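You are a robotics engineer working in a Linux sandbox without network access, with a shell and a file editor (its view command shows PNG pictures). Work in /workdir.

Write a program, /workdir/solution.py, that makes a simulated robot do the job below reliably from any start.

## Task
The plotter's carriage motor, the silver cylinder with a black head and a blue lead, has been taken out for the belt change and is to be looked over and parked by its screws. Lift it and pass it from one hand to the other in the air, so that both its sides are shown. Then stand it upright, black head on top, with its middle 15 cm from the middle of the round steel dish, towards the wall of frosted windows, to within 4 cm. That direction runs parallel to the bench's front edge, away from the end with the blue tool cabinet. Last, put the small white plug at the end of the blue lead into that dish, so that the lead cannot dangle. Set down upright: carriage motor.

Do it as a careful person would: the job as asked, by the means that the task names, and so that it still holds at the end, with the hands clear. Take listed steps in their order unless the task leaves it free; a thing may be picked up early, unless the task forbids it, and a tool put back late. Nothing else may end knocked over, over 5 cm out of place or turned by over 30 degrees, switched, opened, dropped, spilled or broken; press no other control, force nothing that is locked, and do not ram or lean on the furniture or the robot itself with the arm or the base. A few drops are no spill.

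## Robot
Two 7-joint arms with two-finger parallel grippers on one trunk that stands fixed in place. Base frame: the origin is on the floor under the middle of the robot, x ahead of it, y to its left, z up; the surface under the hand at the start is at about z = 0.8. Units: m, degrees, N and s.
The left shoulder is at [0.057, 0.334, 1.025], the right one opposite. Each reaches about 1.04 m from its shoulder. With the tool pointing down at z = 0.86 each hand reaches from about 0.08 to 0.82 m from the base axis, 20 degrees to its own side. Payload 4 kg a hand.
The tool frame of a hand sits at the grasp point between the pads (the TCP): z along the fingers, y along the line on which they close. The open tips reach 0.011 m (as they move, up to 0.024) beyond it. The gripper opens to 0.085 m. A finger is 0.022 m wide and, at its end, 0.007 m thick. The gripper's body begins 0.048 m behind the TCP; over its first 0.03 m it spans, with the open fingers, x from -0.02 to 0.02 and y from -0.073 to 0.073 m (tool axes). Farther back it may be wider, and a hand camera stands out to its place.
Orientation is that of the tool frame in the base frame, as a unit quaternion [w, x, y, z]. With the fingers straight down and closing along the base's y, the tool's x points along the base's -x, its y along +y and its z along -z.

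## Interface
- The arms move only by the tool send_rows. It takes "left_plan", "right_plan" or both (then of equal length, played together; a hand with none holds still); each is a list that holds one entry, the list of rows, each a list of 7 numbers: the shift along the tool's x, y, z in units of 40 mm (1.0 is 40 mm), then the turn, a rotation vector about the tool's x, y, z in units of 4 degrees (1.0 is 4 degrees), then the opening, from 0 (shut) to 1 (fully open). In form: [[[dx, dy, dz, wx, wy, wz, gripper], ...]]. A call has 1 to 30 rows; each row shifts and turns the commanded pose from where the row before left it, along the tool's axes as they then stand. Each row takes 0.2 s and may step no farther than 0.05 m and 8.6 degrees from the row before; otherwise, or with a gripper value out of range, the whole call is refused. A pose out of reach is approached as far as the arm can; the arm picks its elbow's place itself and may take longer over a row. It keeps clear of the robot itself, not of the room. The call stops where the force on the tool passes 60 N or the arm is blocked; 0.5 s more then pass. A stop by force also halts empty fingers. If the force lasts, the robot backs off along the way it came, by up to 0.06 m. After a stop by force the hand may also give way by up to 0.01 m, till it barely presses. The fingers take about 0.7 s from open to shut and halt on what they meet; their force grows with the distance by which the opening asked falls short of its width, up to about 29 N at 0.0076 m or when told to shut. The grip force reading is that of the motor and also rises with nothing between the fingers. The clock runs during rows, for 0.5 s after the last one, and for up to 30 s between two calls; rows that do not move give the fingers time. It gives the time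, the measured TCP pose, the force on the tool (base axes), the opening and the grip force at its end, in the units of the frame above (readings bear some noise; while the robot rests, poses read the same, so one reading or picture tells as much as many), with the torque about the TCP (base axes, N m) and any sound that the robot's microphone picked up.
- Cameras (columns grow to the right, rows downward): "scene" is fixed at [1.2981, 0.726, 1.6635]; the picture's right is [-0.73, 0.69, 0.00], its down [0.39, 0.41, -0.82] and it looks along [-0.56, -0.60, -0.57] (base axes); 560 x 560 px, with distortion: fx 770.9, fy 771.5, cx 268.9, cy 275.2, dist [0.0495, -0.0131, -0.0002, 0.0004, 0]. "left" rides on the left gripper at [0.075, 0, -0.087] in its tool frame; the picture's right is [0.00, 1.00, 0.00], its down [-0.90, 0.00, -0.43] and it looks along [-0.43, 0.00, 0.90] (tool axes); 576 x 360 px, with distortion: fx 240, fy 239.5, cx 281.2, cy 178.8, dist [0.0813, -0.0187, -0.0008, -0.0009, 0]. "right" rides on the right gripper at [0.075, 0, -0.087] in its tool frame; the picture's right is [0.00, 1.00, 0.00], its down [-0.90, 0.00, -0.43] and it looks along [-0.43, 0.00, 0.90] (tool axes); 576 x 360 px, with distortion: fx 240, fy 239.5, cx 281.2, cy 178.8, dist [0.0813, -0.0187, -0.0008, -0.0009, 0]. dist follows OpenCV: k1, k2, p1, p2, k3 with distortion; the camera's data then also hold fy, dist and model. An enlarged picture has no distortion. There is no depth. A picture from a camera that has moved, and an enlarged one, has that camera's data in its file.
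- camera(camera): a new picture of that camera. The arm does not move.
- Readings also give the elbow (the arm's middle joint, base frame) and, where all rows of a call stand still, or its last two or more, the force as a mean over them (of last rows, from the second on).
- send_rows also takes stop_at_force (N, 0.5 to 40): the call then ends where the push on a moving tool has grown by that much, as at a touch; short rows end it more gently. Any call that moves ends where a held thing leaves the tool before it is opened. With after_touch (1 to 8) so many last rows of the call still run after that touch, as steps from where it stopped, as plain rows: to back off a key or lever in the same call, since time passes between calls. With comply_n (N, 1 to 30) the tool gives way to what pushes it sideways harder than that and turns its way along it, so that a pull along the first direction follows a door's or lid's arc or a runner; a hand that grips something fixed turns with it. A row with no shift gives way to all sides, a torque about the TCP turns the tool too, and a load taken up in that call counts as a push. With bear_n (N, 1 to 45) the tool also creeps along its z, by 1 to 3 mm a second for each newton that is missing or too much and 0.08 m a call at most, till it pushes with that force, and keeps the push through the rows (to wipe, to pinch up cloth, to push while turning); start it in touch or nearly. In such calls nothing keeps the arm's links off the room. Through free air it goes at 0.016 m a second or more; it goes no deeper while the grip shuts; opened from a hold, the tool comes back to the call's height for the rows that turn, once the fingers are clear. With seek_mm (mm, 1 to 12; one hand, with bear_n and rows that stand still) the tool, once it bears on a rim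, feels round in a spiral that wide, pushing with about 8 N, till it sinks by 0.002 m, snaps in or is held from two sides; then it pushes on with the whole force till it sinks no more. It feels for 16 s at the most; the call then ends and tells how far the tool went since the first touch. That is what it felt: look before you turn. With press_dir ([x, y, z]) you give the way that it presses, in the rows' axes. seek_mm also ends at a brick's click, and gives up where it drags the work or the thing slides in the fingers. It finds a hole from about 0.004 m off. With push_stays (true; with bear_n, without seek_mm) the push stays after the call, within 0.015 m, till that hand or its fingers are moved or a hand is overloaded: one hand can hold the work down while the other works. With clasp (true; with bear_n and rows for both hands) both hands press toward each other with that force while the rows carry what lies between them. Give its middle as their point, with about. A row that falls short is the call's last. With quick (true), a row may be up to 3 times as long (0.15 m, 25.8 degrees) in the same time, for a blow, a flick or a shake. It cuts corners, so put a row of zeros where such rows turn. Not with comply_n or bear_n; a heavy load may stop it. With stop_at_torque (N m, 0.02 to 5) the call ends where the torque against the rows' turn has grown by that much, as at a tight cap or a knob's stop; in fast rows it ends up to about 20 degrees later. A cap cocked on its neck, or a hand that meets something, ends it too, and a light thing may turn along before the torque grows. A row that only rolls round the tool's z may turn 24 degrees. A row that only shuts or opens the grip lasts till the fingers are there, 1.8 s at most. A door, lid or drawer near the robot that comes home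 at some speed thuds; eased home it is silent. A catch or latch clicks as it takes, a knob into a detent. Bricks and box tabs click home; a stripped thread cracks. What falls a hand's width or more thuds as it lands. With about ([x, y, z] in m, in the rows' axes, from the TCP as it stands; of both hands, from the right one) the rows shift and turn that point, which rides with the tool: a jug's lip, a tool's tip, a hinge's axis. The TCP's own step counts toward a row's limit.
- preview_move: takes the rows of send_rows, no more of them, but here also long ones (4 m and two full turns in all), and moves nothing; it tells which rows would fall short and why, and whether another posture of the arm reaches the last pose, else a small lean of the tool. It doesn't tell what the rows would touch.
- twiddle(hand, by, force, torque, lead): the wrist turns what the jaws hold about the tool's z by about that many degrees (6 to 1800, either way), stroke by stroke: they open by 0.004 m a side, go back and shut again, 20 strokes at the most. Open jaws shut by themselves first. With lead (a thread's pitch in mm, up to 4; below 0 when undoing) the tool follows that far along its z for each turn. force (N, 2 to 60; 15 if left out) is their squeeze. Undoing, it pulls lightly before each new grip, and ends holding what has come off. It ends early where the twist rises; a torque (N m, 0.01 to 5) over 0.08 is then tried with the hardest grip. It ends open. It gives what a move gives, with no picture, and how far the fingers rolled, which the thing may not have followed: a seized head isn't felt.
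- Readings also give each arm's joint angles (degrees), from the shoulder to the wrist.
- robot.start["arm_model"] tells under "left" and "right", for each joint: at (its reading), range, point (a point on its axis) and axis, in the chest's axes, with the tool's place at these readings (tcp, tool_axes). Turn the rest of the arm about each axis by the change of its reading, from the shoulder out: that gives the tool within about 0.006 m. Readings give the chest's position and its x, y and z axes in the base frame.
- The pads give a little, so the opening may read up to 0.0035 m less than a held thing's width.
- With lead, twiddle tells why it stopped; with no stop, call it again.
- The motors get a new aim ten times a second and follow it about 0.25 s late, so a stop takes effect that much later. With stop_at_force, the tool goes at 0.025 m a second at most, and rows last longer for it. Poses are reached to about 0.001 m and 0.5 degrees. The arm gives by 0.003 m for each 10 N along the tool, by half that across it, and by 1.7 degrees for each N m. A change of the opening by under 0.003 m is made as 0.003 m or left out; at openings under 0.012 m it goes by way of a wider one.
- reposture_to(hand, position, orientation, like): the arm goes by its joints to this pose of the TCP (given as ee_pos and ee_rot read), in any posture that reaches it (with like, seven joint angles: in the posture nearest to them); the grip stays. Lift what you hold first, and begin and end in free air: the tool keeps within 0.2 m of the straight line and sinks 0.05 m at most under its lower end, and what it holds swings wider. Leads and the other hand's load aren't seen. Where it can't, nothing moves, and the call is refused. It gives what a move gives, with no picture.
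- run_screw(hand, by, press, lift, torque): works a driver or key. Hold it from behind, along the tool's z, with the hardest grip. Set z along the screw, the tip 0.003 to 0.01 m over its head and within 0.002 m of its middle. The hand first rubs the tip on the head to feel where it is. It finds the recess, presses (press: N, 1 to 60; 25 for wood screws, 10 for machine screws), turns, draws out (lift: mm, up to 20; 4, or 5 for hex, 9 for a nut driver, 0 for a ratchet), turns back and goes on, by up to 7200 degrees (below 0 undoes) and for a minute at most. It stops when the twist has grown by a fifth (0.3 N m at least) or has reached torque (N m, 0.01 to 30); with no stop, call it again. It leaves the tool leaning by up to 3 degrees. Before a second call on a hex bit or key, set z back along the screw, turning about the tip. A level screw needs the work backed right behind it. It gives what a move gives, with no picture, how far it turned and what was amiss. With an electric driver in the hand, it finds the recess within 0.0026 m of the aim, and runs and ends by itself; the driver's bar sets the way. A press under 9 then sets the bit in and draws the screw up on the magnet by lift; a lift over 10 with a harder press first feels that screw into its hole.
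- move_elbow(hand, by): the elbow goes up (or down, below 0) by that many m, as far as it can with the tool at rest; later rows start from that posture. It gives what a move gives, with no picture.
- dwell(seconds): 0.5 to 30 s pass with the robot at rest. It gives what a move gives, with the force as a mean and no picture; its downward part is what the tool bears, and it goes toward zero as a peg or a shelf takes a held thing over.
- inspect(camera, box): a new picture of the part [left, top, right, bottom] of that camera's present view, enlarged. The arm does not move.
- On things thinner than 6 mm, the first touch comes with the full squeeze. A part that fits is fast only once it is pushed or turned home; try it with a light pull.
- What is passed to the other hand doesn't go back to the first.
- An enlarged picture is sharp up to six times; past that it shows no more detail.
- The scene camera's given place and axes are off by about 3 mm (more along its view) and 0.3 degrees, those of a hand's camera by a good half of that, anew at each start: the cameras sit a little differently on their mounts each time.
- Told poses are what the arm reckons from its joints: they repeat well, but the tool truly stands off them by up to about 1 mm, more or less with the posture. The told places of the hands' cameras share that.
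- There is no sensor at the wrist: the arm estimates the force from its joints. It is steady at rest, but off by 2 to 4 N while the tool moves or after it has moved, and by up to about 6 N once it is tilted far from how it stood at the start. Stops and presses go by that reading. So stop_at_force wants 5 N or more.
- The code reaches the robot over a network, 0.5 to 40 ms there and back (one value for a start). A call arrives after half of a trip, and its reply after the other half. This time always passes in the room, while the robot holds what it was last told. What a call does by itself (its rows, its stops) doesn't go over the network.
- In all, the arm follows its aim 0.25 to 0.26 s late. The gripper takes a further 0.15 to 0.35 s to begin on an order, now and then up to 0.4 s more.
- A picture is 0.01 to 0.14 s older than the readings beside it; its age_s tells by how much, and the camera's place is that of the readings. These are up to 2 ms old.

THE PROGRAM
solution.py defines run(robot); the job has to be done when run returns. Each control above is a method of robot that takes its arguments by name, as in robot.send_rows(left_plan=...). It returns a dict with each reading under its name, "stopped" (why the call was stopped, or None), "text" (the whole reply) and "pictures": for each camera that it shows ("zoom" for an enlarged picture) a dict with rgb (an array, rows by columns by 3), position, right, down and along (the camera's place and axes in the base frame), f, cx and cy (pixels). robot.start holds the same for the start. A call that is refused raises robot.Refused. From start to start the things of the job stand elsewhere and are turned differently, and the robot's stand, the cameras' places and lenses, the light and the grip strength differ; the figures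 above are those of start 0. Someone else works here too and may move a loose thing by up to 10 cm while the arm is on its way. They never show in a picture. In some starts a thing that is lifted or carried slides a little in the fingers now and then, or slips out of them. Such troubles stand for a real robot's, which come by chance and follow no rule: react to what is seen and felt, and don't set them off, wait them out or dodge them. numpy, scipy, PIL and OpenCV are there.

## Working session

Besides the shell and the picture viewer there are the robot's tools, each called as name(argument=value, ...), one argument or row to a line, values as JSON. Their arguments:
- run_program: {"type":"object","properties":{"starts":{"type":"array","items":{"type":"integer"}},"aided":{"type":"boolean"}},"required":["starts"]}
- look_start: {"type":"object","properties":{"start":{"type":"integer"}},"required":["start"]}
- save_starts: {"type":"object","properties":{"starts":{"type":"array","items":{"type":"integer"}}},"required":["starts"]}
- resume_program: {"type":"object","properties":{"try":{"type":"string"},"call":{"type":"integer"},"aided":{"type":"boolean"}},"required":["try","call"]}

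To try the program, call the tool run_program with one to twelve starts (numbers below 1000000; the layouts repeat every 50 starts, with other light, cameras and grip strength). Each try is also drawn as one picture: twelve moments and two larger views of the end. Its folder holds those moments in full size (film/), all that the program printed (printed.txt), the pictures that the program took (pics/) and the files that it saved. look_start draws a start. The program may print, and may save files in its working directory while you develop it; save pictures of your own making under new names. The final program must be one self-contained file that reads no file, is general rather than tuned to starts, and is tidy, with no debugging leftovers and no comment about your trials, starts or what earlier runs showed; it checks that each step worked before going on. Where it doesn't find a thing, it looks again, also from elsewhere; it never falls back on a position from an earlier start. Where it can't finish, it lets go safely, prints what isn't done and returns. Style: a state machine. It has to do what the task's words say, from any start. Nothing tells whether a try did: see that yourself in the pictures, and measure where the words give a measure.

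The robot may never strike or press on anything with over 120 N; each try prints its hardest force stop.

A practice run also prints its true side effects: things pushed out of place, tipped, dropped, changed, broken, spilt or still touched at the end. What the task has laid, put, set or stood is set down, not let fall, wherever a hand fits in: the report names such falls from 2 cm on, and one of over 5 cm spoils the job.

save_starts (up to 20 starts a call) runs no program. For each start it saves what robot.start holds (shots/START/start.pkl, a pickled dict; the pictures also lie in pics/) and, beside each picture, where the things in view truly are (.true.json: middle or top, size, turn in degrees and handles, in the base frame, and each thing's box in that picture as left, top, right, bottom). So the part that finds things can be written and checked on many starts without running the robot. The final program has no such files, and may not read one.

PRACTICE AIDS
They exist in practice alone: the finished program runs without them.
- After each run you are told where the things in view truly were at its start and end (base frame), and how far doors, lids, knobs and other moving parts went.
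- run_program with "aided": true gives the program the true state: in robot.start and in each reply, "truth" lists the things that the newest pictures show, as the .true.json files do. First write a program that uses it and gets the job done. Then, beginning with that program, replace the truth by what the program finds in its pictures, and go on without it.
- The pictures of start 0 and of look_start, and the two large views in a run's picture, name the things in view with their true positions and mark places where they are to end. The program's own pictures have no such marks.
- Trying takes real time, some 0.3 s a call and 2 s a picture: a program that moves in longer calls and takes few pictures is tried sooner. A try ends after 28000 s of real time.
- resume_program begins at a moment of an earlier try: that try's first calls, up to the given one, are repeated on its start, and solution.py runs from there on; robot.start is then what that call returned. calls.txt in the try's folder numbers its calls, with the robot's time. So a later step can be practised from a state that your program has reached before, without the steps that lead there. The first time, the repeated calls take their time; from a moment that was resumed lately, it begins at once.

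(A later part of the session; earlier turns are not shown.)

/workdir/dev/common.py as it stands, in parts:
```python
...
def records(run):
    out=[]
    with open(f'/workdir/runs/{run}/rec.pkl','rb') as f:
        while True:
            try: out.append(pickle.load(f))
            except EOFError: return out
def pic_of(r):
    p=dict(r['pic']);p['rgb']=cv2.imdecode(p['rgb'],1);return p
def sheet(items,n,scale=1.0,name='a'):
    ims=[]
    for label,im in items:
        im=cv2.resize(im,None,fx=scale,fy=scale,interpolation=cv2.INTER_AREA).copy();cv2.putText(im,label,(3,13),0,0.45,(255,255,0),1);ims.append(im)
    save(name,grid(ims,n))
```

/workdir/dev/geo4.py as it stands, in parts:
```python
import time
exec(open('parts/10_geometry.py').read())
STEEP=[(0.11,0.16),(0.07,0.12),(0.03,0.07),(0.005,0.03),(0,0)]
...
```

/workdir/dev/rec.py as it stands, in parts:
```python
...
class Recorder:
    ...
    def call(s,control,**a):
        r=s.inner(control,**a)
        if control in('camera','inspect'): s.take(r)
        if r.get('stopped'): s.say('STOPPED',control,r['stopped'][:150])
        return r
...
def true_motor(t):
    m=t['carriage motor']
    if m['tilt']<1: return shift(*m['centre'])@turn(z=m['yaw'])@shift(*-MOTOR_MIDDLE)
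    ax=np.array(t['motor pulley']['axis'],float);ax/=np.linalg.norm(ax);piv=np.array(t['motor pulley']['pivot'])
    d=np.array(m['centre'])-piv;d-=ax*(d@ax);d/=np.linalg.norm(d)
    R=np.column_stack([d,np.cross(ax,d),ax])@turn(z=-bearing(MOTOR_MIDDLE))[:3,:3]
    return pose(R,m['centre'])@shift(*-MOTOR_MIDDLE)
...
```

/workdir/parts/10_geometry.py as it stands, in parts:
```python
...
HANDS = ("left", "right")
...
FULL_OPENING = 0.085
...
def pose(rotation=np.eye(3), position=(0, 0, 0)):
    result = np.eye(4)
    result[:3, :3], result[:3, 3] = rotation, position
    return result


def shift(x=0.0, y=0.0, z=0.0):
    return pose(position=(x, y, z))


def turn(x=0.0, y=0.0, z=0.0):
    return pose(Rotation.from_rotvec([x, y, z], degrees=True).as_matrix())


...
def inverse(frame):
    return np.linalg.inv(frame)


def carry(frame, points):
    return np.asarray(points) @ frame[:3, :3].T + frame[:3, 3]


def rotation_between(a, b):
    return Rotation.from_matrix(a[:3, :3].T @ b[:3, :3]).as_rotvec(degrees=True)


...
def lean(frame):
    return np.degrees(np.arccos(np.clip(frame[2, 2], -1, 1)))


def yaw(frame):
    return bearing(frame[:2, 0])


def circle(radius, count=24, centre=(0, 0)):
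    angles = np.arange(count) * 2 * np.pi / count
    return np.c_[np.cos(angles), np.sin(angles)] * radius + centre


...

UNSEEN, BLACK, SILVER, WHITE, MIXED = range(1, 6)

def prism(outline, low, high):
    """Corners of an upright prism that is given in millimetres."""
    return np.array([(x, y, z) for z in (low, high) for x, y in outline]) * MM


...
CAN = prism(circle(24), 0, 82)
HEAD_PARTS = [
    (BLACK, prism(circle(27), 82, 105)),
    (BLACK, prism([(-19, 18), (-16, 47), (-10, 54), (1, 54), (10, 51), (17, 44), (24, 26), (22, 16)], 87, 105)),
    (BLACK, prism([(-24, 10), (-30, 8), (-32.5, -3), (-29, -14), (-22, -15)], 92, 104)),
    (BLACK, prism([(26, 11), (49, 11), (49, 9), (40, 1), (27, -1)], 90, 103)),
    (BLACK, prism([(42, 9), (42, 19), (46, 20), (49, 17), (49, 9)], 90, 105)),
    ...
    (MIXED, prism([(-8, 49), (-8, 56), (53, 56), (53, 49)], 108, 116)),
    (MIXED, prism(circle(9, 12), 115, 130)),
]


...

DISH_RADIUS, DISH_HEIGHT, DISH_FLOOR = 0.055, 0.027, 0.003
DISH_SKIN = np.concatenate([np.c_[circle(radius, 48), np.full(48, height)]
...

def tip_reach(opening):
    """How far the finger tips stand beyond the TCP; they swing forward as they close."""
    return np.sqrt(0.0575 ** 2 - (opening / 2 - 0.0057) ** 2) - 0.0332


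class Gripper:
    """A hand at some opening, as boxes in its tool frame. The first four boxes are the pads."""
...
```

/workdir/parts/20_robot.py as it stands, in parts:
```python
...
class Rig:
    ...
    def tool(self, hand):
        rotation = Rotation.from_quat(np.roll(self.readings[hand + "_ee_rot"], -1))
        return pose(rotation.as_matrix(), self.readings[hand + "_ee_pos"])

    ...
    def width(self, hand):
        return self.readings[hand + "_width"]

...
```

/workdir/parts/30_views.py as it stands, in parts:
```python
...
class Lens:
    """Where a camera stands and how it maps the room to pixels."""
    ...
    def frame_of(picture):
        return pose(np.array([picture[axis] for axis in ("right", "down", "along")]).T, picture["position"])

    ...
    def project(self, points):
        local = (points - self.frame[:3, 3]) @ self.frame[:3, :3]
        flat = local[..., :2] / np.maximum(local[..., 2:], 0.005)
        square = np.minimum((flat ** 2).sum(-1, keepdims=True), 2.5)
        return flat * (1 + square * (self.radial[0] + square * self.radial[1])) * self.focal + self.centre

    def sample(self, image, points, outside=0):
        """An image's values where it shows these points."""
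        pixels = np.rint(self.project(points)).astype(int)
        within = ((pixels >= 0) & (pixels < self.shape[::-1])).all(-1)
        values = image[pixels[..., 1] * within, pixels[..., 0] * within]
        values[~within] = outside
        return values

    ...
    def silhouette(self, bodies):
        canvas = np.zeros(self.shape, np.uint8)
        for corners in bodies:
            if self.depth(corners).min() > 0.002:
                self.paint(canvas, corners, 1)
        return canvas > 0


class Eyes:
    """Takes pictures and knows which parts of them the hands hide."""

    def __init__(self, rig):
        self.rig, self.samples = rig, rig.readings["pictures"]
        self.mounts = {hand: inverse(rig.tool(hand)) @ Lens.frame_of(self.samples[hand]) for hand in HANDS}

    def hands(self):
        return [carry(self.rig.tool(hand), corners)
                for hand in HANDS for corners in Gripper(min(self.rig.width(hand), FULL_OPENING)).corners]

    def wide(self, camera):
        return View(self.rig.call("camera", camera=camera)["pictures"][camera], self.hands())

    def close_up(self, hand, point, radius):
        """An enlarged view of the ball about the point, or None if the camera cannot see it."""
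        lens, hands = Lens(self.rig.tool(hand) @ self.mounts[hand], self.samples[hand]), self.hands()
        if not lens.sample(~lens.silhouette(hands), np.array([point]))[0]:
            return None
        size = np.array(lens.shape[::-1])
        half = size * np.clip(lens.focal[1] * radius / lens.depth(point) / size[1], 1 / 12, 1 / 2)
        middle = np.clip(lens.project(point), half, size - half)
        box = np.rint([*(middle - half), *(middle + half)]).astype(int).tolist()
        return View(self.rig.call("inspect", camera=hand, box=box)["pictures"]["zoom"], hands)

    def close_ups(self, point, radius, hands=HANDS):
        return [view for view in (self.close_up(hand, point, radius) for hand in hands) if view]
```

View /workdir/view/a.png

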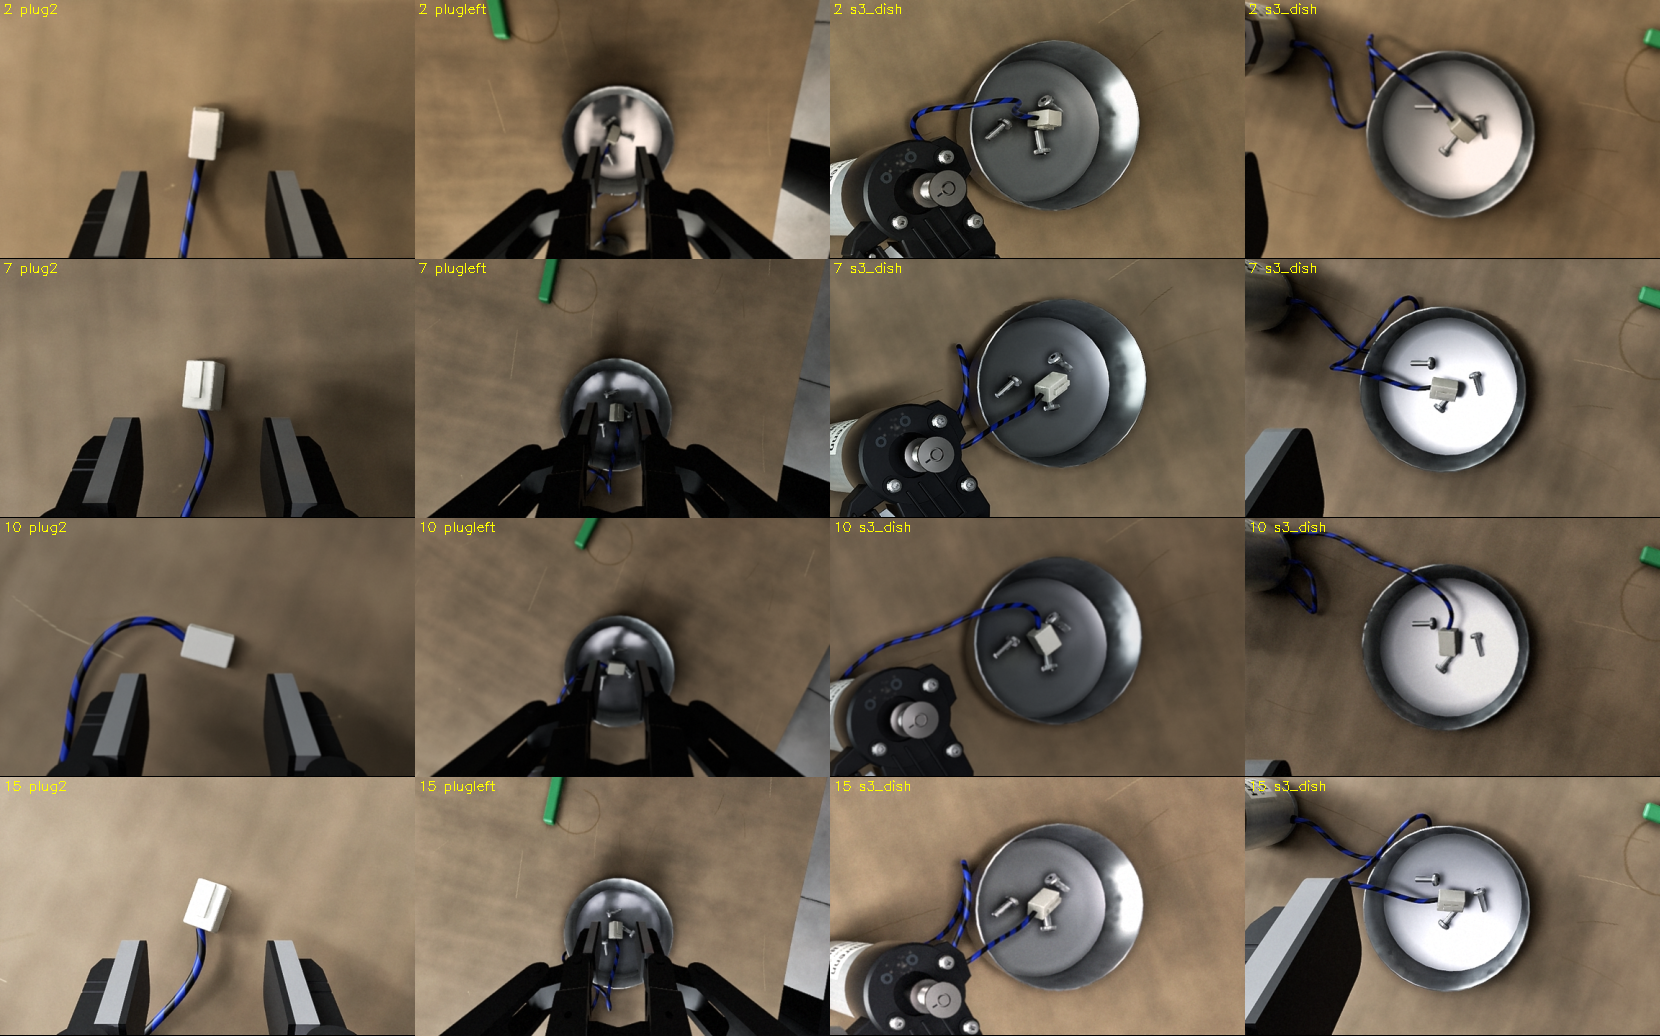

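```bash
cd /workdir && cat > dev/env.py <<'E'
import sys,time,glob;sys.path.insert(0,'/workdir/dev')
from common import *
for _f in sorted(glob.glob('/workdir/parts/*.py')): exec(compile(open(_f).read(),_f,'exec'))
exec(open('/workdir/dev/rec.py').read())
def hands_of(r): return [carry(r['tools'][h],c) for h in HANDS for c in Gripper(min(r['widths'][h],0.085)).corners]
E
cat > dev/col.py <<'E'
exec(open('dev/env.py').read())
def feats(rgb):
    l=np.log(cv2.GaussianBlur(rgb.astype(np.float32),(0,0),0.8)+6);return np.dstack([l.mean(2),l[...,0]-l[...,2],l[...,1]-(l[...,0]+l[...,2])/2])
for s in (1,2,3,5,6,7,10,15):
    R=records(f'009_start{s}');out=[]
    for r in R:
        if r['tag'] not in('s1_over','s1_motor','in0','in3','take0','plug2'): continue
        p=pic_of(r);L=Lens(Lens.frame_of(p),p);F=feats(p['rgb']);M=true_motor(r['truth'])
        hid=L.silhouette(hands_of(r))
        b=(F[...,1]>0.2)&(np.abs(F[...,2])<0.15)&(F[...,0]>3.4)&~hid;m=np.median(F[b],0);sd=1.48*np.median(np.abs(F[b]-m),0)
        head=ndimage.binary_erosion(L.silhouette([carry(M,c) for k,c in HEAD_PARTS[:2]]),iterations=2)&~hid
        t=r['tag']+' b %.1f %.2f %.2f sd %.2f %.2f'%(*m,*sd[:2])
        if head.sum()>50: D=F[head]-m;t+=' H L %.1f/%.1f/%.1f C %.2f/%.2f'%(*np.percentile(D[:,0],[15,50,80]),*np.percentile(D[:,1],[50,90]))
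        out.append(t)
    print(s,*out[::2] if s>3 else out,sep='\n  ')
E
python dev/col.py
```

```text
1
  s1_over b 5.0 0.39 0.05 sd 0.22 0.05 H L -1.8/-1.5/-1.0 C -0.42/-0.27
  s1_over b 4.7 0.49 0.04 sd 0.23 0.05 H L -1.2/-0.8/-0.3 C -0.40/-0.04
  s1_motor b 4.9 0.40 0.06 sd 0.16 0.02 H L -1.8/-1.4/-0.8 C -0.45/-0.29
  s1_motor b 4.8 0.44 0.04 sd 0.16 0.05 H L -1.3/-0.8/-0.5 C -0.37/0.06
  in0 b 4.8 0.48 0.04 sd 0.16 0.04 H L -1.6/-1.1/-0.8 C -0.42/0.01
  in3 b 4.7 0.48 0.04 sd 0.25 0.06 H L -2.1/-1.1/-0.8 C -0.42/-0.07
  take0 b 4.9 0.39 0.05 sd 0.17 0.05 H L -2.0/-0.9/-0.6 C -0.37/-0.34
  plug2 b 4.9 0.39 0.05 sd 0.11 0.02
2
  s1_over b 4.7 0.42 0.07 sd 0.28 0.06 H L -1.7/-1.4/-0.8 C -0.40/-0.32
  s1_over b 4.9 0.51 0.05 sd 0.28 0.06 H L -1.4/-0.6/-0.2 C -0.41/-0.03
  s1_motor b 4.8 0.41 0.07 sd 0.15 0.04 H L -1.6/-1.3/-0.8 C -0.40/-0.32
  s1_motor b 5.0 0.42 0.05 sd 0.19 0.08 H L -2.2/-0.8/-0.4 C -0.32/0.02
  in0 b 4.9 0.44 0.07 sd 0.19 0.03 H L -2.1/-1.5/-0.9 C -0.45/-0.27
  in3 b 4.6 0.45 0.07 sd 0.23 0.04 H L -1.9/-1.2/-0.4 C -0.47/-0.38
  take0 b 4.9 0.47 0.05 sd 0.28 0.07 H L -2.1/-1.5/-1.1 C -0.35/-0.07
  plug2 b 4.8 0.49 0.06 sd 0.21 0.03
3
  s1_over b 4.6 0.35 0.08 sd 0.26 0.05 H L -1.9/-1.7/-1.4 C -0.45/-0.02
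  s1_over b 4.6 0.37 0.07 sd 0.28 0.06
  s1_motor b 4.6 0.36 0.08 sd 0.13 0.02 H L -2.0/-1.6/-1.4 C -0.47/-0.06
  in0 b 4.6 0.32 0.07 sd 0.22 0.06 H L -2.4/-1.2/-0.9 C -0.44/-0.02
  in3 b 4.6 0.32 0.07 sd 0.28 0.08 H L -2.5/-1.5/-0.5 C -0.40/-0.03
  take0 b 4.7 0.34 0.08 sd 0.13 0.03 H L -1.9/-1.0/-0.6 C -0.39/-0.33
  plug2 b 4.6 0.35 0.08 sd 0.19 0.02
5
  s1_over b 4.8 0.30 0.06 sd 0.28 0.03 H L -1.6/-1.2/-0.4 C -0.50/-0.36
  s1_motor b 4.9 0.29 0.06 sd 0.19 0.02 H L -1.6/-1.3/-0.8 C -0.49/-0.35
  in0 b 4.7 0.30 0.06 sd 0.21 0.02 H L -1.9/-1.4/-0.8 C -0.51/-0.33
  take0 b 4.8 0.32 0.04 sd 0.29 0.04 H L -2.2/-1.6/-1.1 C -0.47/-0.30
6
  s1_over b 4.6 0.27 0.05 sd 0.21 0.04 H L -2.0/-1.6/-1.0 C -0.44/-0.16
  s1_motor b 4.5 0.28 0.05 sd 0.15 0.02 H L -1.9/-1.5/-1.0 C -0.44/-0.12
  in0 b 4.6 0.30 0.06 sd 0.16 0.03 H L -1.9/-1.2/-0.8 C -0.43/-0.27
  take0 b 4.6 0.27 0.05 sd 0.23 0.05 H L -1.9/-1.4/-0.9 C -0.53/-0.35
7
  s1_over b 4.7 0.32 0.05 sd 0.19 0.03 H L -1.9/-1.4/-0.8 C -0.49/-0.32
  s1_motor b 4.7 0.32 0.05 sd 0.14 0.02 H L -1.7/-1.2/-0.7 C -0.49/-0.30
  in0 b 4.7 0.33 0.05 sd 0.12 0.02 H L -2.0/-1.3/-0.7 C -0.43/-0.11
  take0 b 4.7 0.34 0.04 sd 0.11 0.02 H L -1.9/-1.1/-0.3 C -0.48/-0.35
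10
  s1_over b 4.6 0.35 0.03 sd 0.25 0.05 H L -1.9/-1.6/-0.8 C -0.46/-0.32
  s1_motor b 4.6 0.36 0.03 sd 0.18 0.02 H L -1.7/-1.4/-0.7 C -0.49/-0.27
  in0 b 4.7 0.38 0.03 sd 0.18 0.04 H L -2.3/-1.4/-1.1 C -0.43/-0.00
  take0 b 4.8 0.32 0.03 sd 0.12 0.03 H L -1.9/-1.2/-0.6 C -0.41/-0.32
15
  s1_over b 5.0 0.36 0.02 sd 0.22 0.05 H L -1.7/-1.3/-0.6 C -0.43/-0.29
  s1_motor b 5.1 0.34 0.02 sd 0.13 0.03 H L -1.6/-1.2/-0.5 C -0.43/-0.26
  in0 b 5.1 0.35 0.02 sd 0.11 0.03 H L -1.7/-1.2/-0.5 C -0.43/-0.23
  take0 b 5.0 0.27 0.03 sd 0.10 0.03 H L -2.3/-1.8/-1.1 C -0.42/-0.28
```

```bash
cd /workdir && python - <<'E'
p='parts/30_views.py';s=open(p).read()
s=s.replace('''class Eyes:''','''HIDDEN, BARE, DARK, LIGHT, BLUE, COLOURED = range(6)


def spread(values, weights, reach):
    """The weighted mean of an image around each pixel, falling back on its overall mean."""
    small = [cv2.GaussianBlur(cv2.resize(image, None, fx=1 / 8, fy=1 / 8, interpolation=cv2.INTER_AREA), (0, 0), reach / 8)
             for image in (values * weights[..., None], weights)]
    overall = small[0].sum((0, 1)) / (small[1].sum() + 1e-6)
    return cv2.resize((small[0] + 0.02 * overall) / (small[1][..., None] + 0.02), weights.shape[::-1])


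def pixel_kinds(rgb, hidden):
    """Sort pixels by how they differ from the wooden bench, whose colour the picture itself gives."""
    red, green, blue = np.log(cv2.GaussianBlur(rgb.astype(np.float32), (0, 0), 0.7) + 6).transpose(2, 0, 1)
    colours = np.dstack([(red + green + blue) / 3, red - blue, green - (red + blue) / 2])
    wood = (colours[..., 0] > 3.5) & (colours[..., 1] > 0.15) & (np.abs(colours[..., 2] - 0.04) < 0.12) & ~hidden
    if wood.sum() < 200:
        return np.full(hidden.shape, HIDDEN, np.uint8)
    wood &= (np.abs(colours - np.median(colours[wood], axis=0)) < (0.7, 0.15, 0.06)).all(2)
    bench = spread(colours, wood.astype(np.float32), 40)
    shade, warmth, tint = (colours - bench).transpose(2, 0, 1)
    bare = (warmth > -0.5 * bench[..., 1]) & (warmth < 0.3) & (np.abs(tint) < 0.09) & (shade > -1.5) & (shade < 0.55)
    coloured = (warmth > 0.15) | (np.abs(tint) > 0.2)
    return np.select([hidden, bare, warmth < -0.95, coloured & (shade > -1.2), shade < -0.35],
                     [HIDDEN, BARE, BLUE, COLOURED, DARK], LIGHT).astype(np.uint8)


class View(Lens):
    """A picture, with its pixels sorted into kinds."""

    def __init__(self, picture, hands):
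        super().__init__(self.frame_of(picture), picture)
        self.rgb = picture["rgb"]
        self.kinds = pixel_kinds(self.rgb, ndimage.binary_dilation(self.silhouette(hands), iterations=2))


class Eyes:''')
open(p,'w').write(s)
E
cat >> dev/env.py <<'E'
PAL=np.array([[90,0,90],[170,130,80],[0,0,0],[255,255,255],[0,80,255],[0,200,0]],np.uint8)
def view_of(r): return View(pic_of(r),hands_of(r))
def pick(R,tag,k=0,cam=None):
    rs=[r for r in R if r['tag']==tag and cam in(None,r['cam'])];return rs[min(k,len(rs)-1)] if rs else None
E
cat > dev/k1.py <<'E'
exec(open('dev/env.py').read())
it=[]
for s,tag,k in ((2,'s1_park',1),(6,'s1_over',0),(2,'s1_motor',1),(7,'in1',0),(1,'in3',0),(7,'take0',0),(6,'hover',0),(15,'s3_dish',1)):
    v=view_of(pick(records(f'009_start{s}'),tag,k));it+=[(f'{s} {tag}',v.rgb),('',PAL[v.kinds])]
sheet(it,4,0.72)
E
python dev/k1.py
```

```text
Traceback (most recent call last):
  File "/workdir/dev/k1.py", line 4, in <module>
    v=view_of(pick(records(f'009_start{s}'),tag,k));it+=[(f'{s} {tag}',v.rgb),('',PAL[v.kinds])]
  File "<string>", line 7, in view_of
  File "/workdir/dev/common.py", line 24, in pic_of
    p=dict(r['pic']);p['rgb']=cv2.imdecode(p['rgb'],1);return p
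           ~^^^^^^^
TypeError: 'NoneType' object is not subscriptable
```

View /workdir/view/a.png

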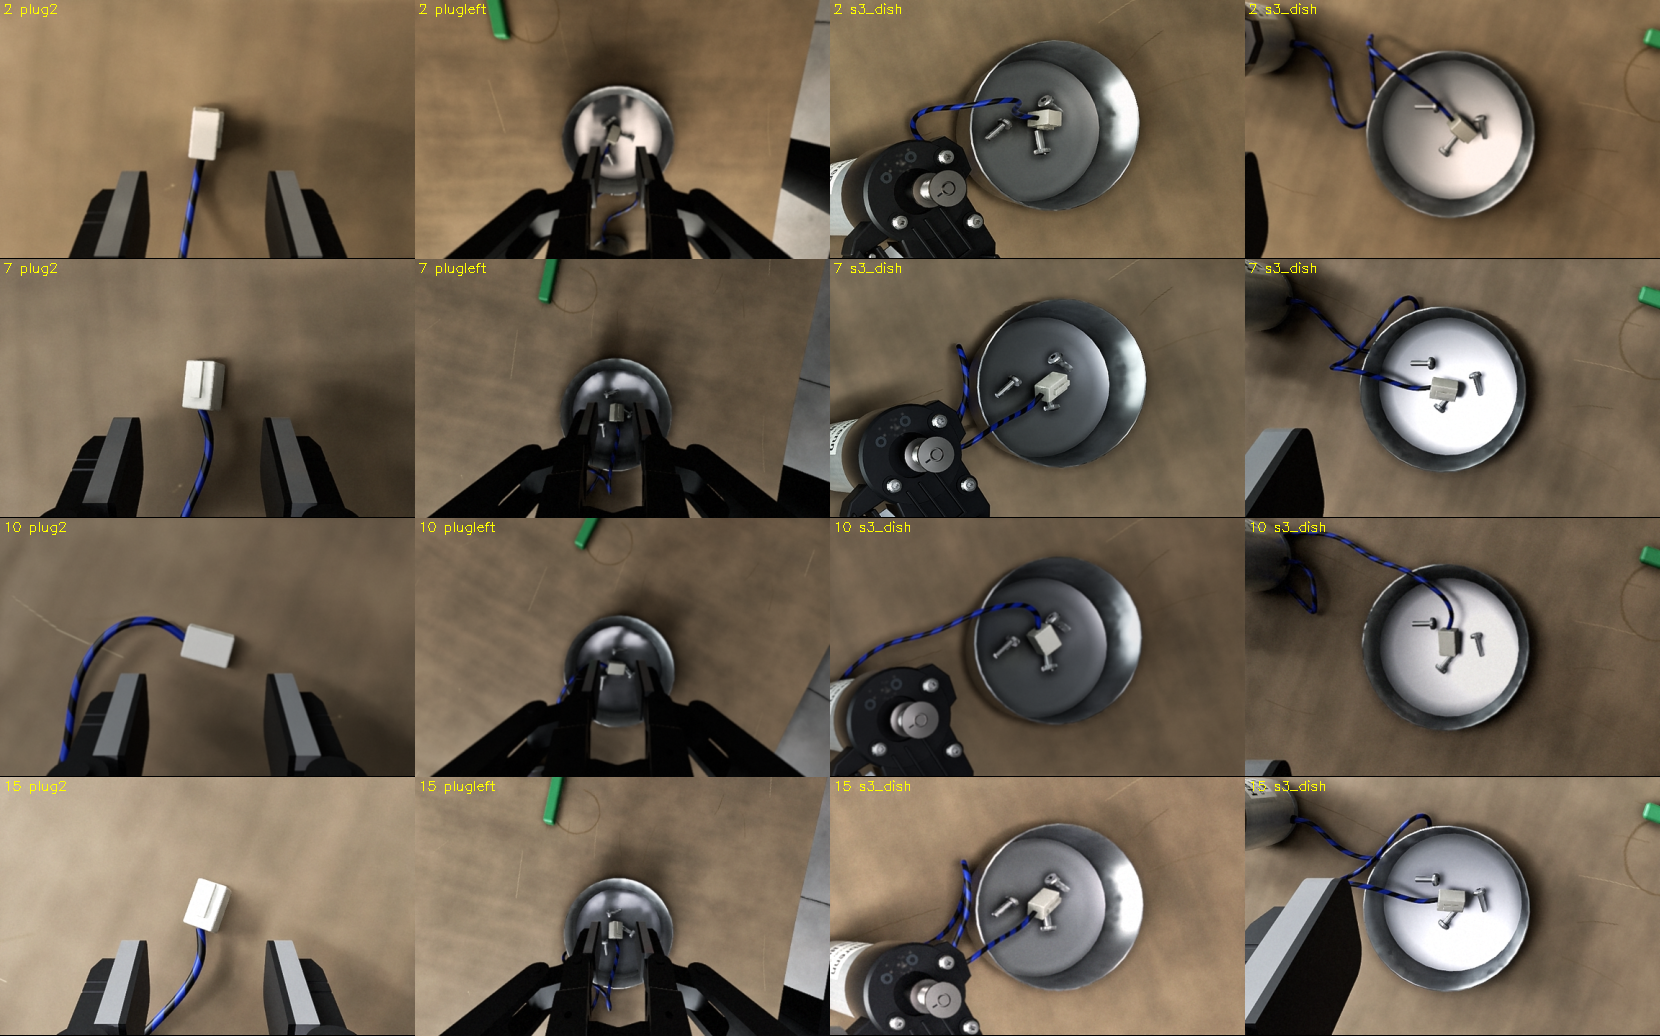

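```bash
cd /workdir && sed -i "s/(6,'hover',0)/(5,'hover',0)/" dev/k1.py && rm view/a.png && python dev/k1.py
```

```text
(no output)
```

View /workdir/view/a.png

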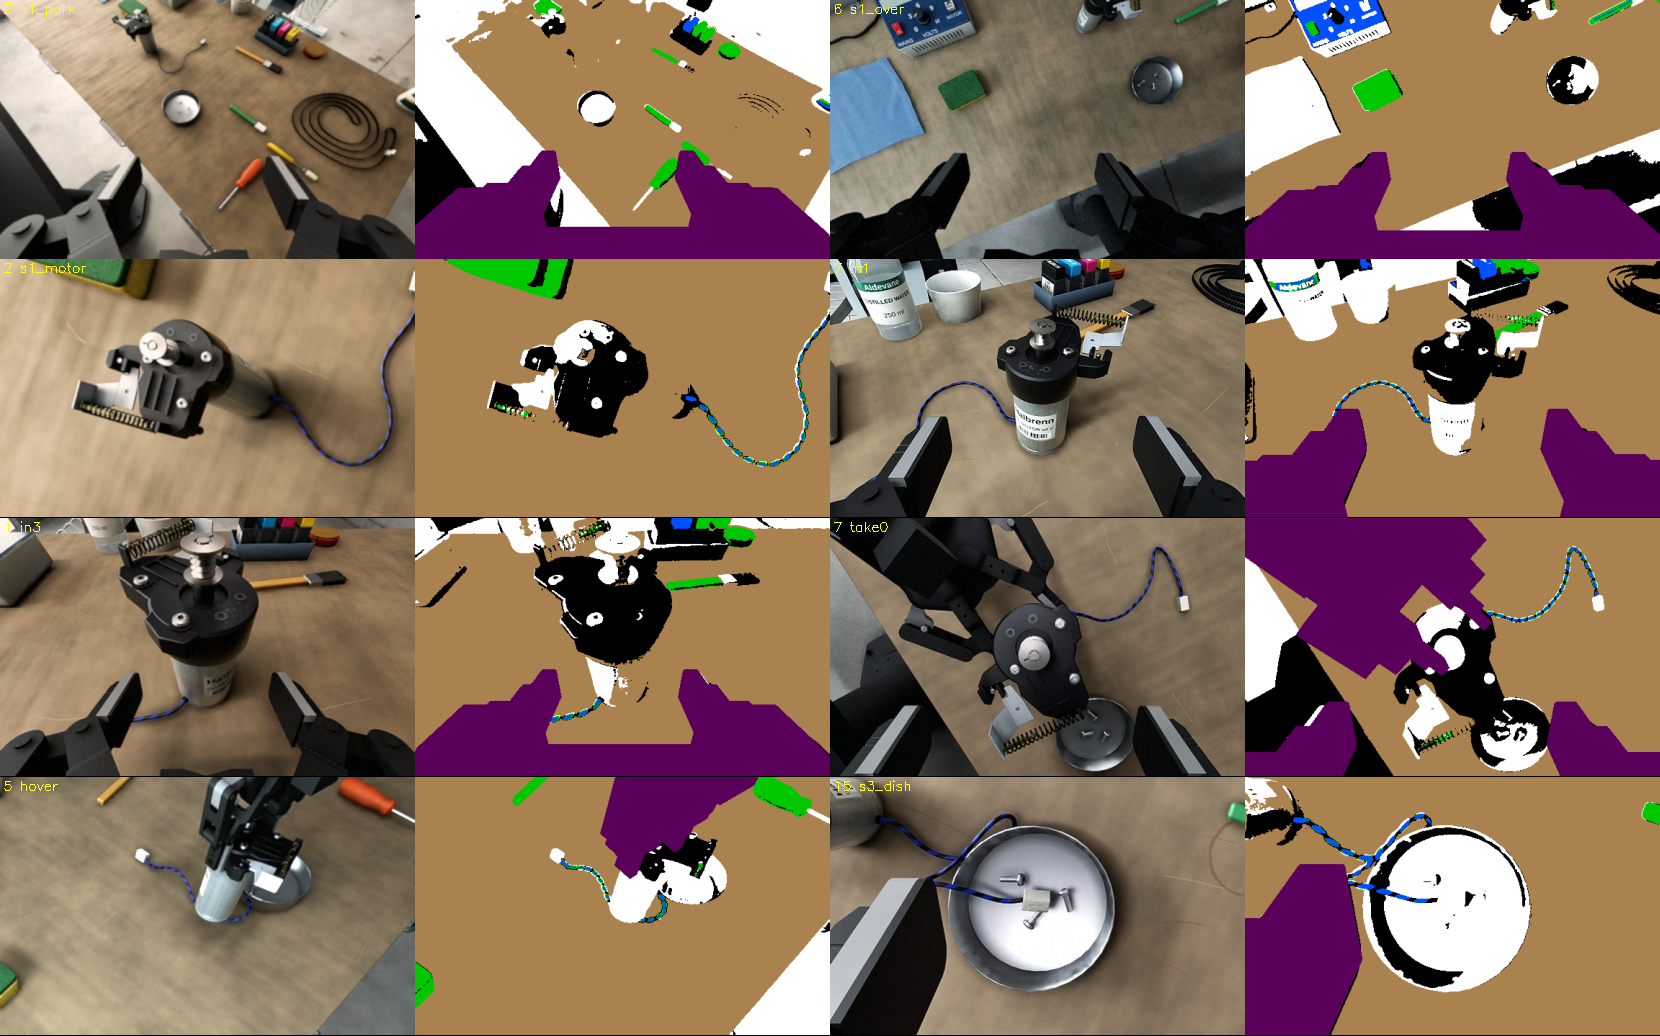

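```bash
cd /workdir && python - <<'E'
p='parts/10_geometry.py';s=open(p).read()
s=s.replace("UNSEEN, BLACK, SILVER, WHITE, MIXED = range(1, 6)","BLACK, SILVER, WHITE, MIXED = range(4)")
s=s.replace('''    (MIXED, prism(circle(9, 12), 115, 130)),
]
''','''    (MIXED, prism(circle(4, 8), 105, 115)),
    (MIXED, prism(circle(9, 12), 115, 130)),
    *[(WHITE, prism(circle(4, 10, screw), 106, 109)) for screw in ((-21.5, -6), (18, 7), (-14, 30.5))],
]
MOTOR_PARTS = [(SILVER, CAN), *HEAD_PARTS]
''')
a=s.index('DISH_RADIUS, DISH_HEIGHT');b=s.index('def tip_reach')
s=s[:a]+'''DISH_RADIUS, DISH_FLOOR = 0.055, 0.003
DISH = np.concatenate([prism(circle(radius, 36), height, height)[:36] for radius, height in ((55, 27), (44, 0))])
DISH_PARTS = [(SILVER, DISH)]
DISH_SKIN = np.concatenate([DISH[:36], (DISH[:36] + DISH[36:]) / 2])

PLUG_WIDTH = 0.012
PLUG_PARTS = [(WHITE, prism([(-9, -6), (9, -6), (9, 6), (-9, 6)], 0, 12))]


'''+s[b:]
open(p,'w').write(s)

p='parts/30_views.py';s=open(p).read()
a=s.index('    def sample(')
s=s[:a]+'''    def read(self, image, points):
        """An image's values where it shows these points; NaN outside it."""
        return look_up(image, self.project(points))

    def paint(self, canvas, corners, value):
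        """Fill the outline of a convex body."""
        pixels = np.rint(np.clip(self.project(corners), -8000, 8000) * 8).astype(np.int32)
        cv2.fillConvexPoly(canvas, cv2.convexHull(pixels), value, shift=3)

    def silhouette(self, bodies, margin=0):
        canvas = np.zeros(self.shape, np.uint8)
        for corners in bodies:
            if self.depth(corners).min() > 0.002:
                self.paint(canvas, corners, 1)
        return cv2.dilate(canvas, np.ones((2 * margin + 1,) * 2)) > 0


def look_up(image, pixels):
    return cv2.remap(image, pixels.astype(np.float32), None, cv2.INTER_LINEAR, borderValue=(np.nan,) * 4)


def local_mean(values, weights, reach):
    """The weighted mean of an image around each pixel, tending to its overall mean where weights are few."""
    sums, counts = (cv2.GaussianBlur(cv2.resize(image, None, fx=1 / 8, fy=1 / 8, interpolation=cv2.INTER_AREA),
                                     (0, 0), reach / 8) for image in (values * weights[..., None], weights))
    overall = sums.sum((0, 1)) / (counts.sum() + 1e-6)
    return cv2.resize((sums + 0.02 * overall) / (counts[..., None] + 0.02), weights.shape[::-1])


def against_bench(rgb, hidden):
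    """How much lighter, greyer and greener each pixel is than the wooden bench around it."""
    red, green, blue = np.log(cv2.GaussianBlur(rgb.astype(np.float32), (0, 0), 0.7) + 6).transpose(2, 0, 1)
    colours = np.dstack([(red + green + blue) / 3, red - blue, green - (red + blue) / 2])
    wood = (colours[..., 0] > 3.5) & (colours[..., 1] > 0.15) & (np.abs(colours[..., 2] - 0.04) < 0.12) & ~hidden
    if wood.any():
        wood &= (np.abs(colours - np.median(colours[wood], axis=0)) < (0.7, 0.13, 0.06)).all(2)
    bench = local_mean(colours, wood.astype(np.float32), 40)
    light, warmth, tint = (colours - bench).transpose(2, 0, 1)
    return light, -warmth / np.maximum(bench[..., 1], 0.2), tint


class View(Lens):
    """A picture, turned into maps of what each pixel looks like. Pixels behind the hands are NaN."""

    def __init__(self, picture, hands):
        super().__init__(self.frame_of(picture), picture)
        self.hidden = self.silhouette(hands, margin=2)
        self.light, grey, tint = against_bench(picture["rgb"], self.hidden)
        neutral, dark = np.clip(grey, 0, 1) * np.clip(3 - np.abs(tint) / 0.08, 0, 1), np.clip(-self.light, -0.5, 1)
        self.looks = np.dstack([0.5 * neutral + 0.5 * dark,
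                                np.maximum(neutral, np.clip(np.abs(self.light) / 0.9, 0, 0.8)),
                                0.5 * neutral + np.clip(self.light, -0.7, 0.5)])
        self.bare = self.masked((np.abs(grey) < 0.33) & (np.abs(tint) < 0.07) & (np.abs(self.light + 0.3) < 0.8))
        self.blue = self.masked((grey > 1.6) & (tint < -0.12))
        self.blurred = {}

    def masked(self, image):
        image = image.astype(np.float32)
        image[self.hidden] = np.nan
        return image

    def soft_looks(self, blur):
        """How black, silver and white each pixel looks, blurred over so many pixels."""
        if blur not in self.blurred:
            self.blurred[blur] = self.masked(cv2.GaussianBlur(self.looks, (0, 0), blur))
        return self.blurred[blur]


class Eyes:
    """Takes pictures with the hand cameras."""

    def __init__(self, rig):
        self.rig, self.samples = rig, rig.readings["pictures"]
        self.mounts = {hand: inverse(rig.tool(hand)) @ Lens.frame_of(self.samples[hand]) for hand in HANDS}

    def lens(self, hand):
        return Lens(self.rig.tool(hand) @ self.mounts[hand], self.samples[hand])

    def hands(self, lens, nearer_than=np.inf):
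        boxes = [carry(self.rig.tool(hand), corners)
                 for hand in HANDS for corners in Gripper(min(self.rig.width(hand), FULL_OPENING)).corners]
        return [box for box in boxes if lens.depth(box).mean() < nearer_than]

    def wide(self, hand):
        return View(self.rig.call("camera", camera=hand)["pictures"][hand], self.hands(self.lens(hand)))

    def close_up(self, hand, point, radius):
        """An enlarged view of the ball about the point."""
        lens = self.lens(hand)
        size, depth = np.array(lens.shape[::-1]), max(lens.depth(point), 0.05)
        half = size * np.clip(lens.focal[1] * radius / depth / size[1], 1 / 12, 1 / 2)
        middle = np.clip(lens.project(point), half, size - half)
        box = np.rint([*(middle - half), *(middle + half)]).astype(int).tolist()
        return View(self.rig.call("inspect", camera=hand, box=box)["pictures"]["zoom"], self.hands(lens, depth))
'''
open(p,'w').write(s)
E
cat > parts/32_fitting.py <<'E'

# -------------------------------------------------------------------------------------- fitting

Fit = namedtuple("Fit", "score pose")


class Outline:
    """Probes along the visible edges of a model, as one view shows it near some pose."""

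    def __init__(self, view, parts, guess):
        self.view = view
        eye = carry(inverse(guess), view.frame[:3, 3])
        self.scale = view.focal[0] / max(view.depth(carry(guess, parts[0][1].max(0) * (0, 0, 1))), 0.05)
        parts = sorted(parts, key=lambda part: -abs(part[1][:, 2].mean() - eye[2]))
        canvas, probes = np.full(view.shape, len(parts), np.uint8), []
        for index, (_, corners) in enumerate(parts):
            view.paint(canvas, carry(guess, corners), index)
            probes.append(self._around(corners, guess, index))
        self.points, self.normals, owners = map(np.concatenate, zip(*probes))
        labels = np.array([label for label, _ in parts] + [-1])
        pixels = view.project(carry(guess, self.points))
        inside, outside = (labels[ndimage.map_coordinates(canvas, (pixels + side * self.normals).T[::-1], order=0, mode="nearest")]
                           for side in (-1.5, 2.0))
        keep = (inside == labels[owners]) & (outside != inside) & (inside != MIXED) & (outside != MIXED)
        keep &= np.isfinite(look_up(view.bare, pixels[None])[0])
        self.points, self.normals, self.labels = self.points[keep], self.normals[keep], inside[keep]

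    def _around(self, corners, guess, index):
        pixels = self.view.project(carry(guess, corners))
        hull = cv2.convexHull(pixels.astype(np.float32), returnPoints=False)[:, 0]
        hull = np.r_[hull, hull[0]]
        sides = np.diff(pixels[hull], axis=0)
        lengths = np.linalg.norm(sides, axis=1) + 1e-9
        marks = np.r_[0, np.cumsum(lengths)]
        places = np.interp(np.arange(0.001, marks[-1] / self.scale, 0.003) * self.scale, marks, np.arange(len(hull)))
        side, share = places.astype(int), places[:, None] % 1
        points = corners[hull[side]] * (1 - share) + corners[hull[side + 1]] * share
        return points, (sides[:, ::-1] * (1, -1) / lengths[:, None])[side], np.full(len(side), index)

    def contrast(self, poses, blur):
        """For each pose, the summed step in looks from outside the edges to inside them."""
        if not len(self.points):
            return np.zeros(len(poses))
        reach = float(np.clip(np.round(blur * self.scale), 1, 24))
        pixels = self.view.project(self.points @ poses[:, :3, :3].transpose(0, 2, 1) + poses[:, None, :3, 3])
        looks = self.view.soft_looks(0.6 * reach)
        step = look_up(looks, pixels - reach * self.normals) - look_up(looks, pixels + reach * self.normals)
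        return np.nansum(np.minimum(step[:, np.arange(len(self.points)), self.labels], 0.6), axis=1) / 0.6


def agreement(outlines, poses, blur):
    return sum(outline.contrast(poses, blur) for outline in outlines) / (sum(len(o.points) for o in outlines) + 10)


def displaced(guess, frame, changes):
    """The guess, shifted and turned in the given frame by each row of changes."""
    moves = np.tile(np.eye(4), (len(changes), 1, 1))
    moves[:, :3, :3], moves[:, :3, 3] = Rotation.from_rotvec(changes[:, 3:], degrees=True).as_matrix(), changes[:, :3]
    return frame @ moves @ inverse(frame) @ guess


def refine(views, parts, guess, doubt, frame=None, blurs=(0.006, 0.003, 0.0018), rounds=7):
    """The pose near the guess that fits the views best.

    doubt says how far the guess may be off along and about the axes of the frame (by default its own).
    """
    frame, doubt = guess if frame is None else frame, np.array(doubt)
    random = np.random.default_rng(0)
    mean, scatter = np.zeros(6), np.eye(6)
    for blur in blurs:
        outlines = [Outline(view, parts, displaced(guess, frame, mean[None] * doubt)[0]) for view in views]
        for _ in range(rounds):
            trials = np.vstack([mean, random.multivariate_normal(mean, scatter, 90)])
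            scores = agreement(outlines, displaced(guess, frame, trials * doubt), blur)
            best = trials[np.argsort(0.002 * (trials ** 2).sum(1) - scores)[:12]] - mean
            mean, scatter = mean + best.mean(0), 0.35 * scatter + 0.65 * best.T @ best / len(best)
        scatter = scatter + 0.02 * np.eye(6)
    found = displaced(guess, frame, mean[None] * doubt)
    return Fit(float(agreement([Outline(view, parts, found[0]) for view in views], found, blurs[-1])[0]), found[0])


def best_of(fits):
    return max(fits, key=lambda fit: fit.score, default=Fit(0.0, None))
E
cat > dev/env.py <<'E'
import sys,time,glob;sys.path.insert(0,'/workdir/dev')
from common import *
for _f in sorted(glob.glob('/workdir/parts/*.py')): exec(compile(open(_f).read(),_f,'exec'))
exec(open('/workdir/dev/rec.py').read())
def view_of(r,target=None):
    p=pic_of(r);L=Lens(Lens.frame_of(p),p)
    B=[carry(r['tools'][h],c) for h in HANDS for c in Gripper(min(r['widths'][h],0.085)).corners]
    if target is not None: B=[b for b in B if L.depth(b).mean()<max(0.05,L.depth(target))]
    v=View(p,B);v.rgb=p['rgb'];return v
def sel(R,tag,cam=None): return [r for r in R if r['tag']==tag and cam in(None,r['cam'])]
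def drawn(v,parts,M,im=None):
    im=(v.rgb if im is None else im).copy();o=Outline(v,parts,M)
    im[v.hidden]=im[v.hidden]//2+(40,0,40)
    for q,n,l in zip(v.project(carry(M,o.points)),o.normals,o.labels): cv2.line(im,tuple(np.rint(q).astype(int).tolist()),tuple(np.rint(q+3*n).astype(int).tolist()),[(255,0,0),(0,255,255),(0,255,0)][l],1)
    return im
def err(M,T,at=(0,0,0.097)):
    d=(carry(M,at)-carry(T,at))*1000;r=rotation_between(T,M);return np.r_[d,np.hypot(r[0],r[1]),r[2]]
np.set_printoptions(precision=1,suppress=True,linewidth=200)
E
cat > dev/f1.py <<'E'
exec(open('dev/env.py').read())
it=[];rng=np.random.default_rng(1)
for s in (1,2,5,7,9,10,11,15):
    R=records(f'009_start{s}')
    for tag in ('s1_motor','in0','in2','in3','s2_motor'):
        rs=sel(R,tag);rs=rs if 'motor' in tag else rs[:1];T=true_motor(rs[0]['truth']);V=[view_of(r,carry(T,(0,0,.09))) for r in rs]
        G=T@shift(*rng.normal(0,0.005,2))@turn(z=rng.normal(0,8));t0=time.time()
        doubt=(.008,.008,0,0,0,12) if tag!='s2_motor' else (.008,.008,.002,4,4,12)
        if tag=='s2_motor': G=shift(*carry(G,(0,0,.097))[:2],0.8)@turn(z=yaw(G))
        f=refine(V,MOTOR_PARTS,G,doubt,G@shift(z=0.097))
        print(s,tag,len(V),'%.2f'%f.score,err(f.pose,T),'tilt %.1f true %.1f'%(lean(f.pose),lean(T)) if tag=='s2_motor' else '','%.1fs'%(time.time()-t0))
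        if s in(2,7,9) and tag!='in2': it.append((f'{s} {tag}',drawn(V[-1],MOTOR_PARTS,f.pose)))
sheet(it,4,0.8)
E
python dev/f1.py
```

```text
1 s1_motor 2 0.44 [ 2.8 -0.8  0.   0.   1.4]  0.1s
1 in0 1 0.60 [4.5 2.7 0.  0.  0.8]  0.0s
1 in2 1 0.46 [6.5 3.4 0.  0.  0.5]  0.0s
1 in3 1 0.36 [ 1.9  0.5  0.   0.  -3.5]  0.0s
1 s2_motor 2 0.65 [ 1.3  1.6  6.6  0.9 -2.2] tilt 5.1 true 5.9 0.1s
2 s1_motor 2 0.64 [-0.7  1.7  0.   0.   0.2]  0.1s
2 in0 1 0.75 [-0.2  0.4  0.   0.   0.5]  0.0s
2 in2 1 0.65 [0.7 1.  0.  0.  1.2]  0.0s
2 in3 1 0.65 [1.  1.9 0.  0.  2.1]  0.0s
2 s2_motor 2 0.68 [-0.9  1.3  0.6  0.4  0.7] tilt 0.4 true 0.0 0.1s
5 s1_motor 2 0.52 [-0.3 -0.6  0.   0.  -0.8]  0.1s
5 in0 1 0.76 [-2.3  0.3  0.   0.   0.8]  0.0s
5 in2 1 0.60 [ 0.9 -0.2  0.   0.   1.4]  0.0s
5 in3 1 0.58 [-0.1  0.7 -0.   0.   1.7]  0.1s
5 s2_motor 2 0.46 [ 2.9 -0.6  2.6  0.9  0.4] tilt 0.9 true 0.0 0.1s
7 s1_motor 2 0.49 [ 0.3 -1.1 -0.   0.  -0.3]  0.1s
7 in0 1 0.66 [-0.4 -2.7  0.   0.  -0.2]  0.0s
7 in2 1 0.64 [-0.6 -2.2 -0.   0.  -0.1]  0.0s
7 in3 1 0.62 [-0.6 -2.2 -0.   0.   0. ]  0.0s
7 s2_motor 2 0.68 [0.5 2.4 7.1 0.5 0.8] tilt 0.5 true 0.0 0.1s
9 s1_motor 2 0.62 [0.7 2.4 0.  0.  1.8]  0.1s
9 in0 1 0.62 [1.3 2.6 0.  0.  1.1]  0.0s
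9 in2 1 0.59 [1.1 2.7 0.  0.  1.2]  0.0s
9 in3 1 0.55 [ 1.1  1.6 -0.   0.  -0.6]  0.1s
9 s2_motor 2 0.61 [-1.2  1.7  0.3  0.4 -1.3] tilt 6.3 true 6.4 0.1s
10 s1_motor 2 0.49 [ 1.3  2.4  0.   0.  -0.1]  0.1s
10 in0 1 0.56 [2.7 3.5 0.  0.  0.7]  0.0s
10 in2 1 0.53 [2.6 3.5 0.  0.  0.8]  0.0s
10 in3 1 0.56 [2.5 3.3 0.  0.  0.2]  0.0s
10 s2_motor 2 0.68 [ 0.5 -0.2  4.8  0.8 -3. ] tilt 8.9 true 8.2 0.1s
11 s1_motor 2 0.57 [ 2.4  3.8  0.   0.  -1.8]  0.1s
11 in0 1 0.64 [ 1.1 -0.3  0.   0.   1.8]  0.0s
11 in2 1 0.47 [ 1.6  1.1 -0.   0.   2.9]  0.0s
11 in3 1 0.41 [0.6 1.  0.  0.  3.6]  0.1s
11 s2_motor 2 0.47 [ 2.1  5.3 -2.2  1.2  1.2] tilt 1.2 true 0.0 0.1s
15 s1_motor 2 0.62 [-1.6 -1.8  0.   0.   1. ]  0.1s
15 in0 1 0.77 [-1.7 -0.7 -0.   0.  -0.1]  0.0s
15 in2 1 0.73 [-1.3 -0.5  0.   0.   0.1]  0.1s
15 in3 1 0.74 [-1.7 -0.2 -0.   0.   0.9]  0.0s
15 s2_motor 2 0.57 [-0.1  0.   1.8  1.8 -0.5] tilt 1.8 true 0.0 0.1s
```

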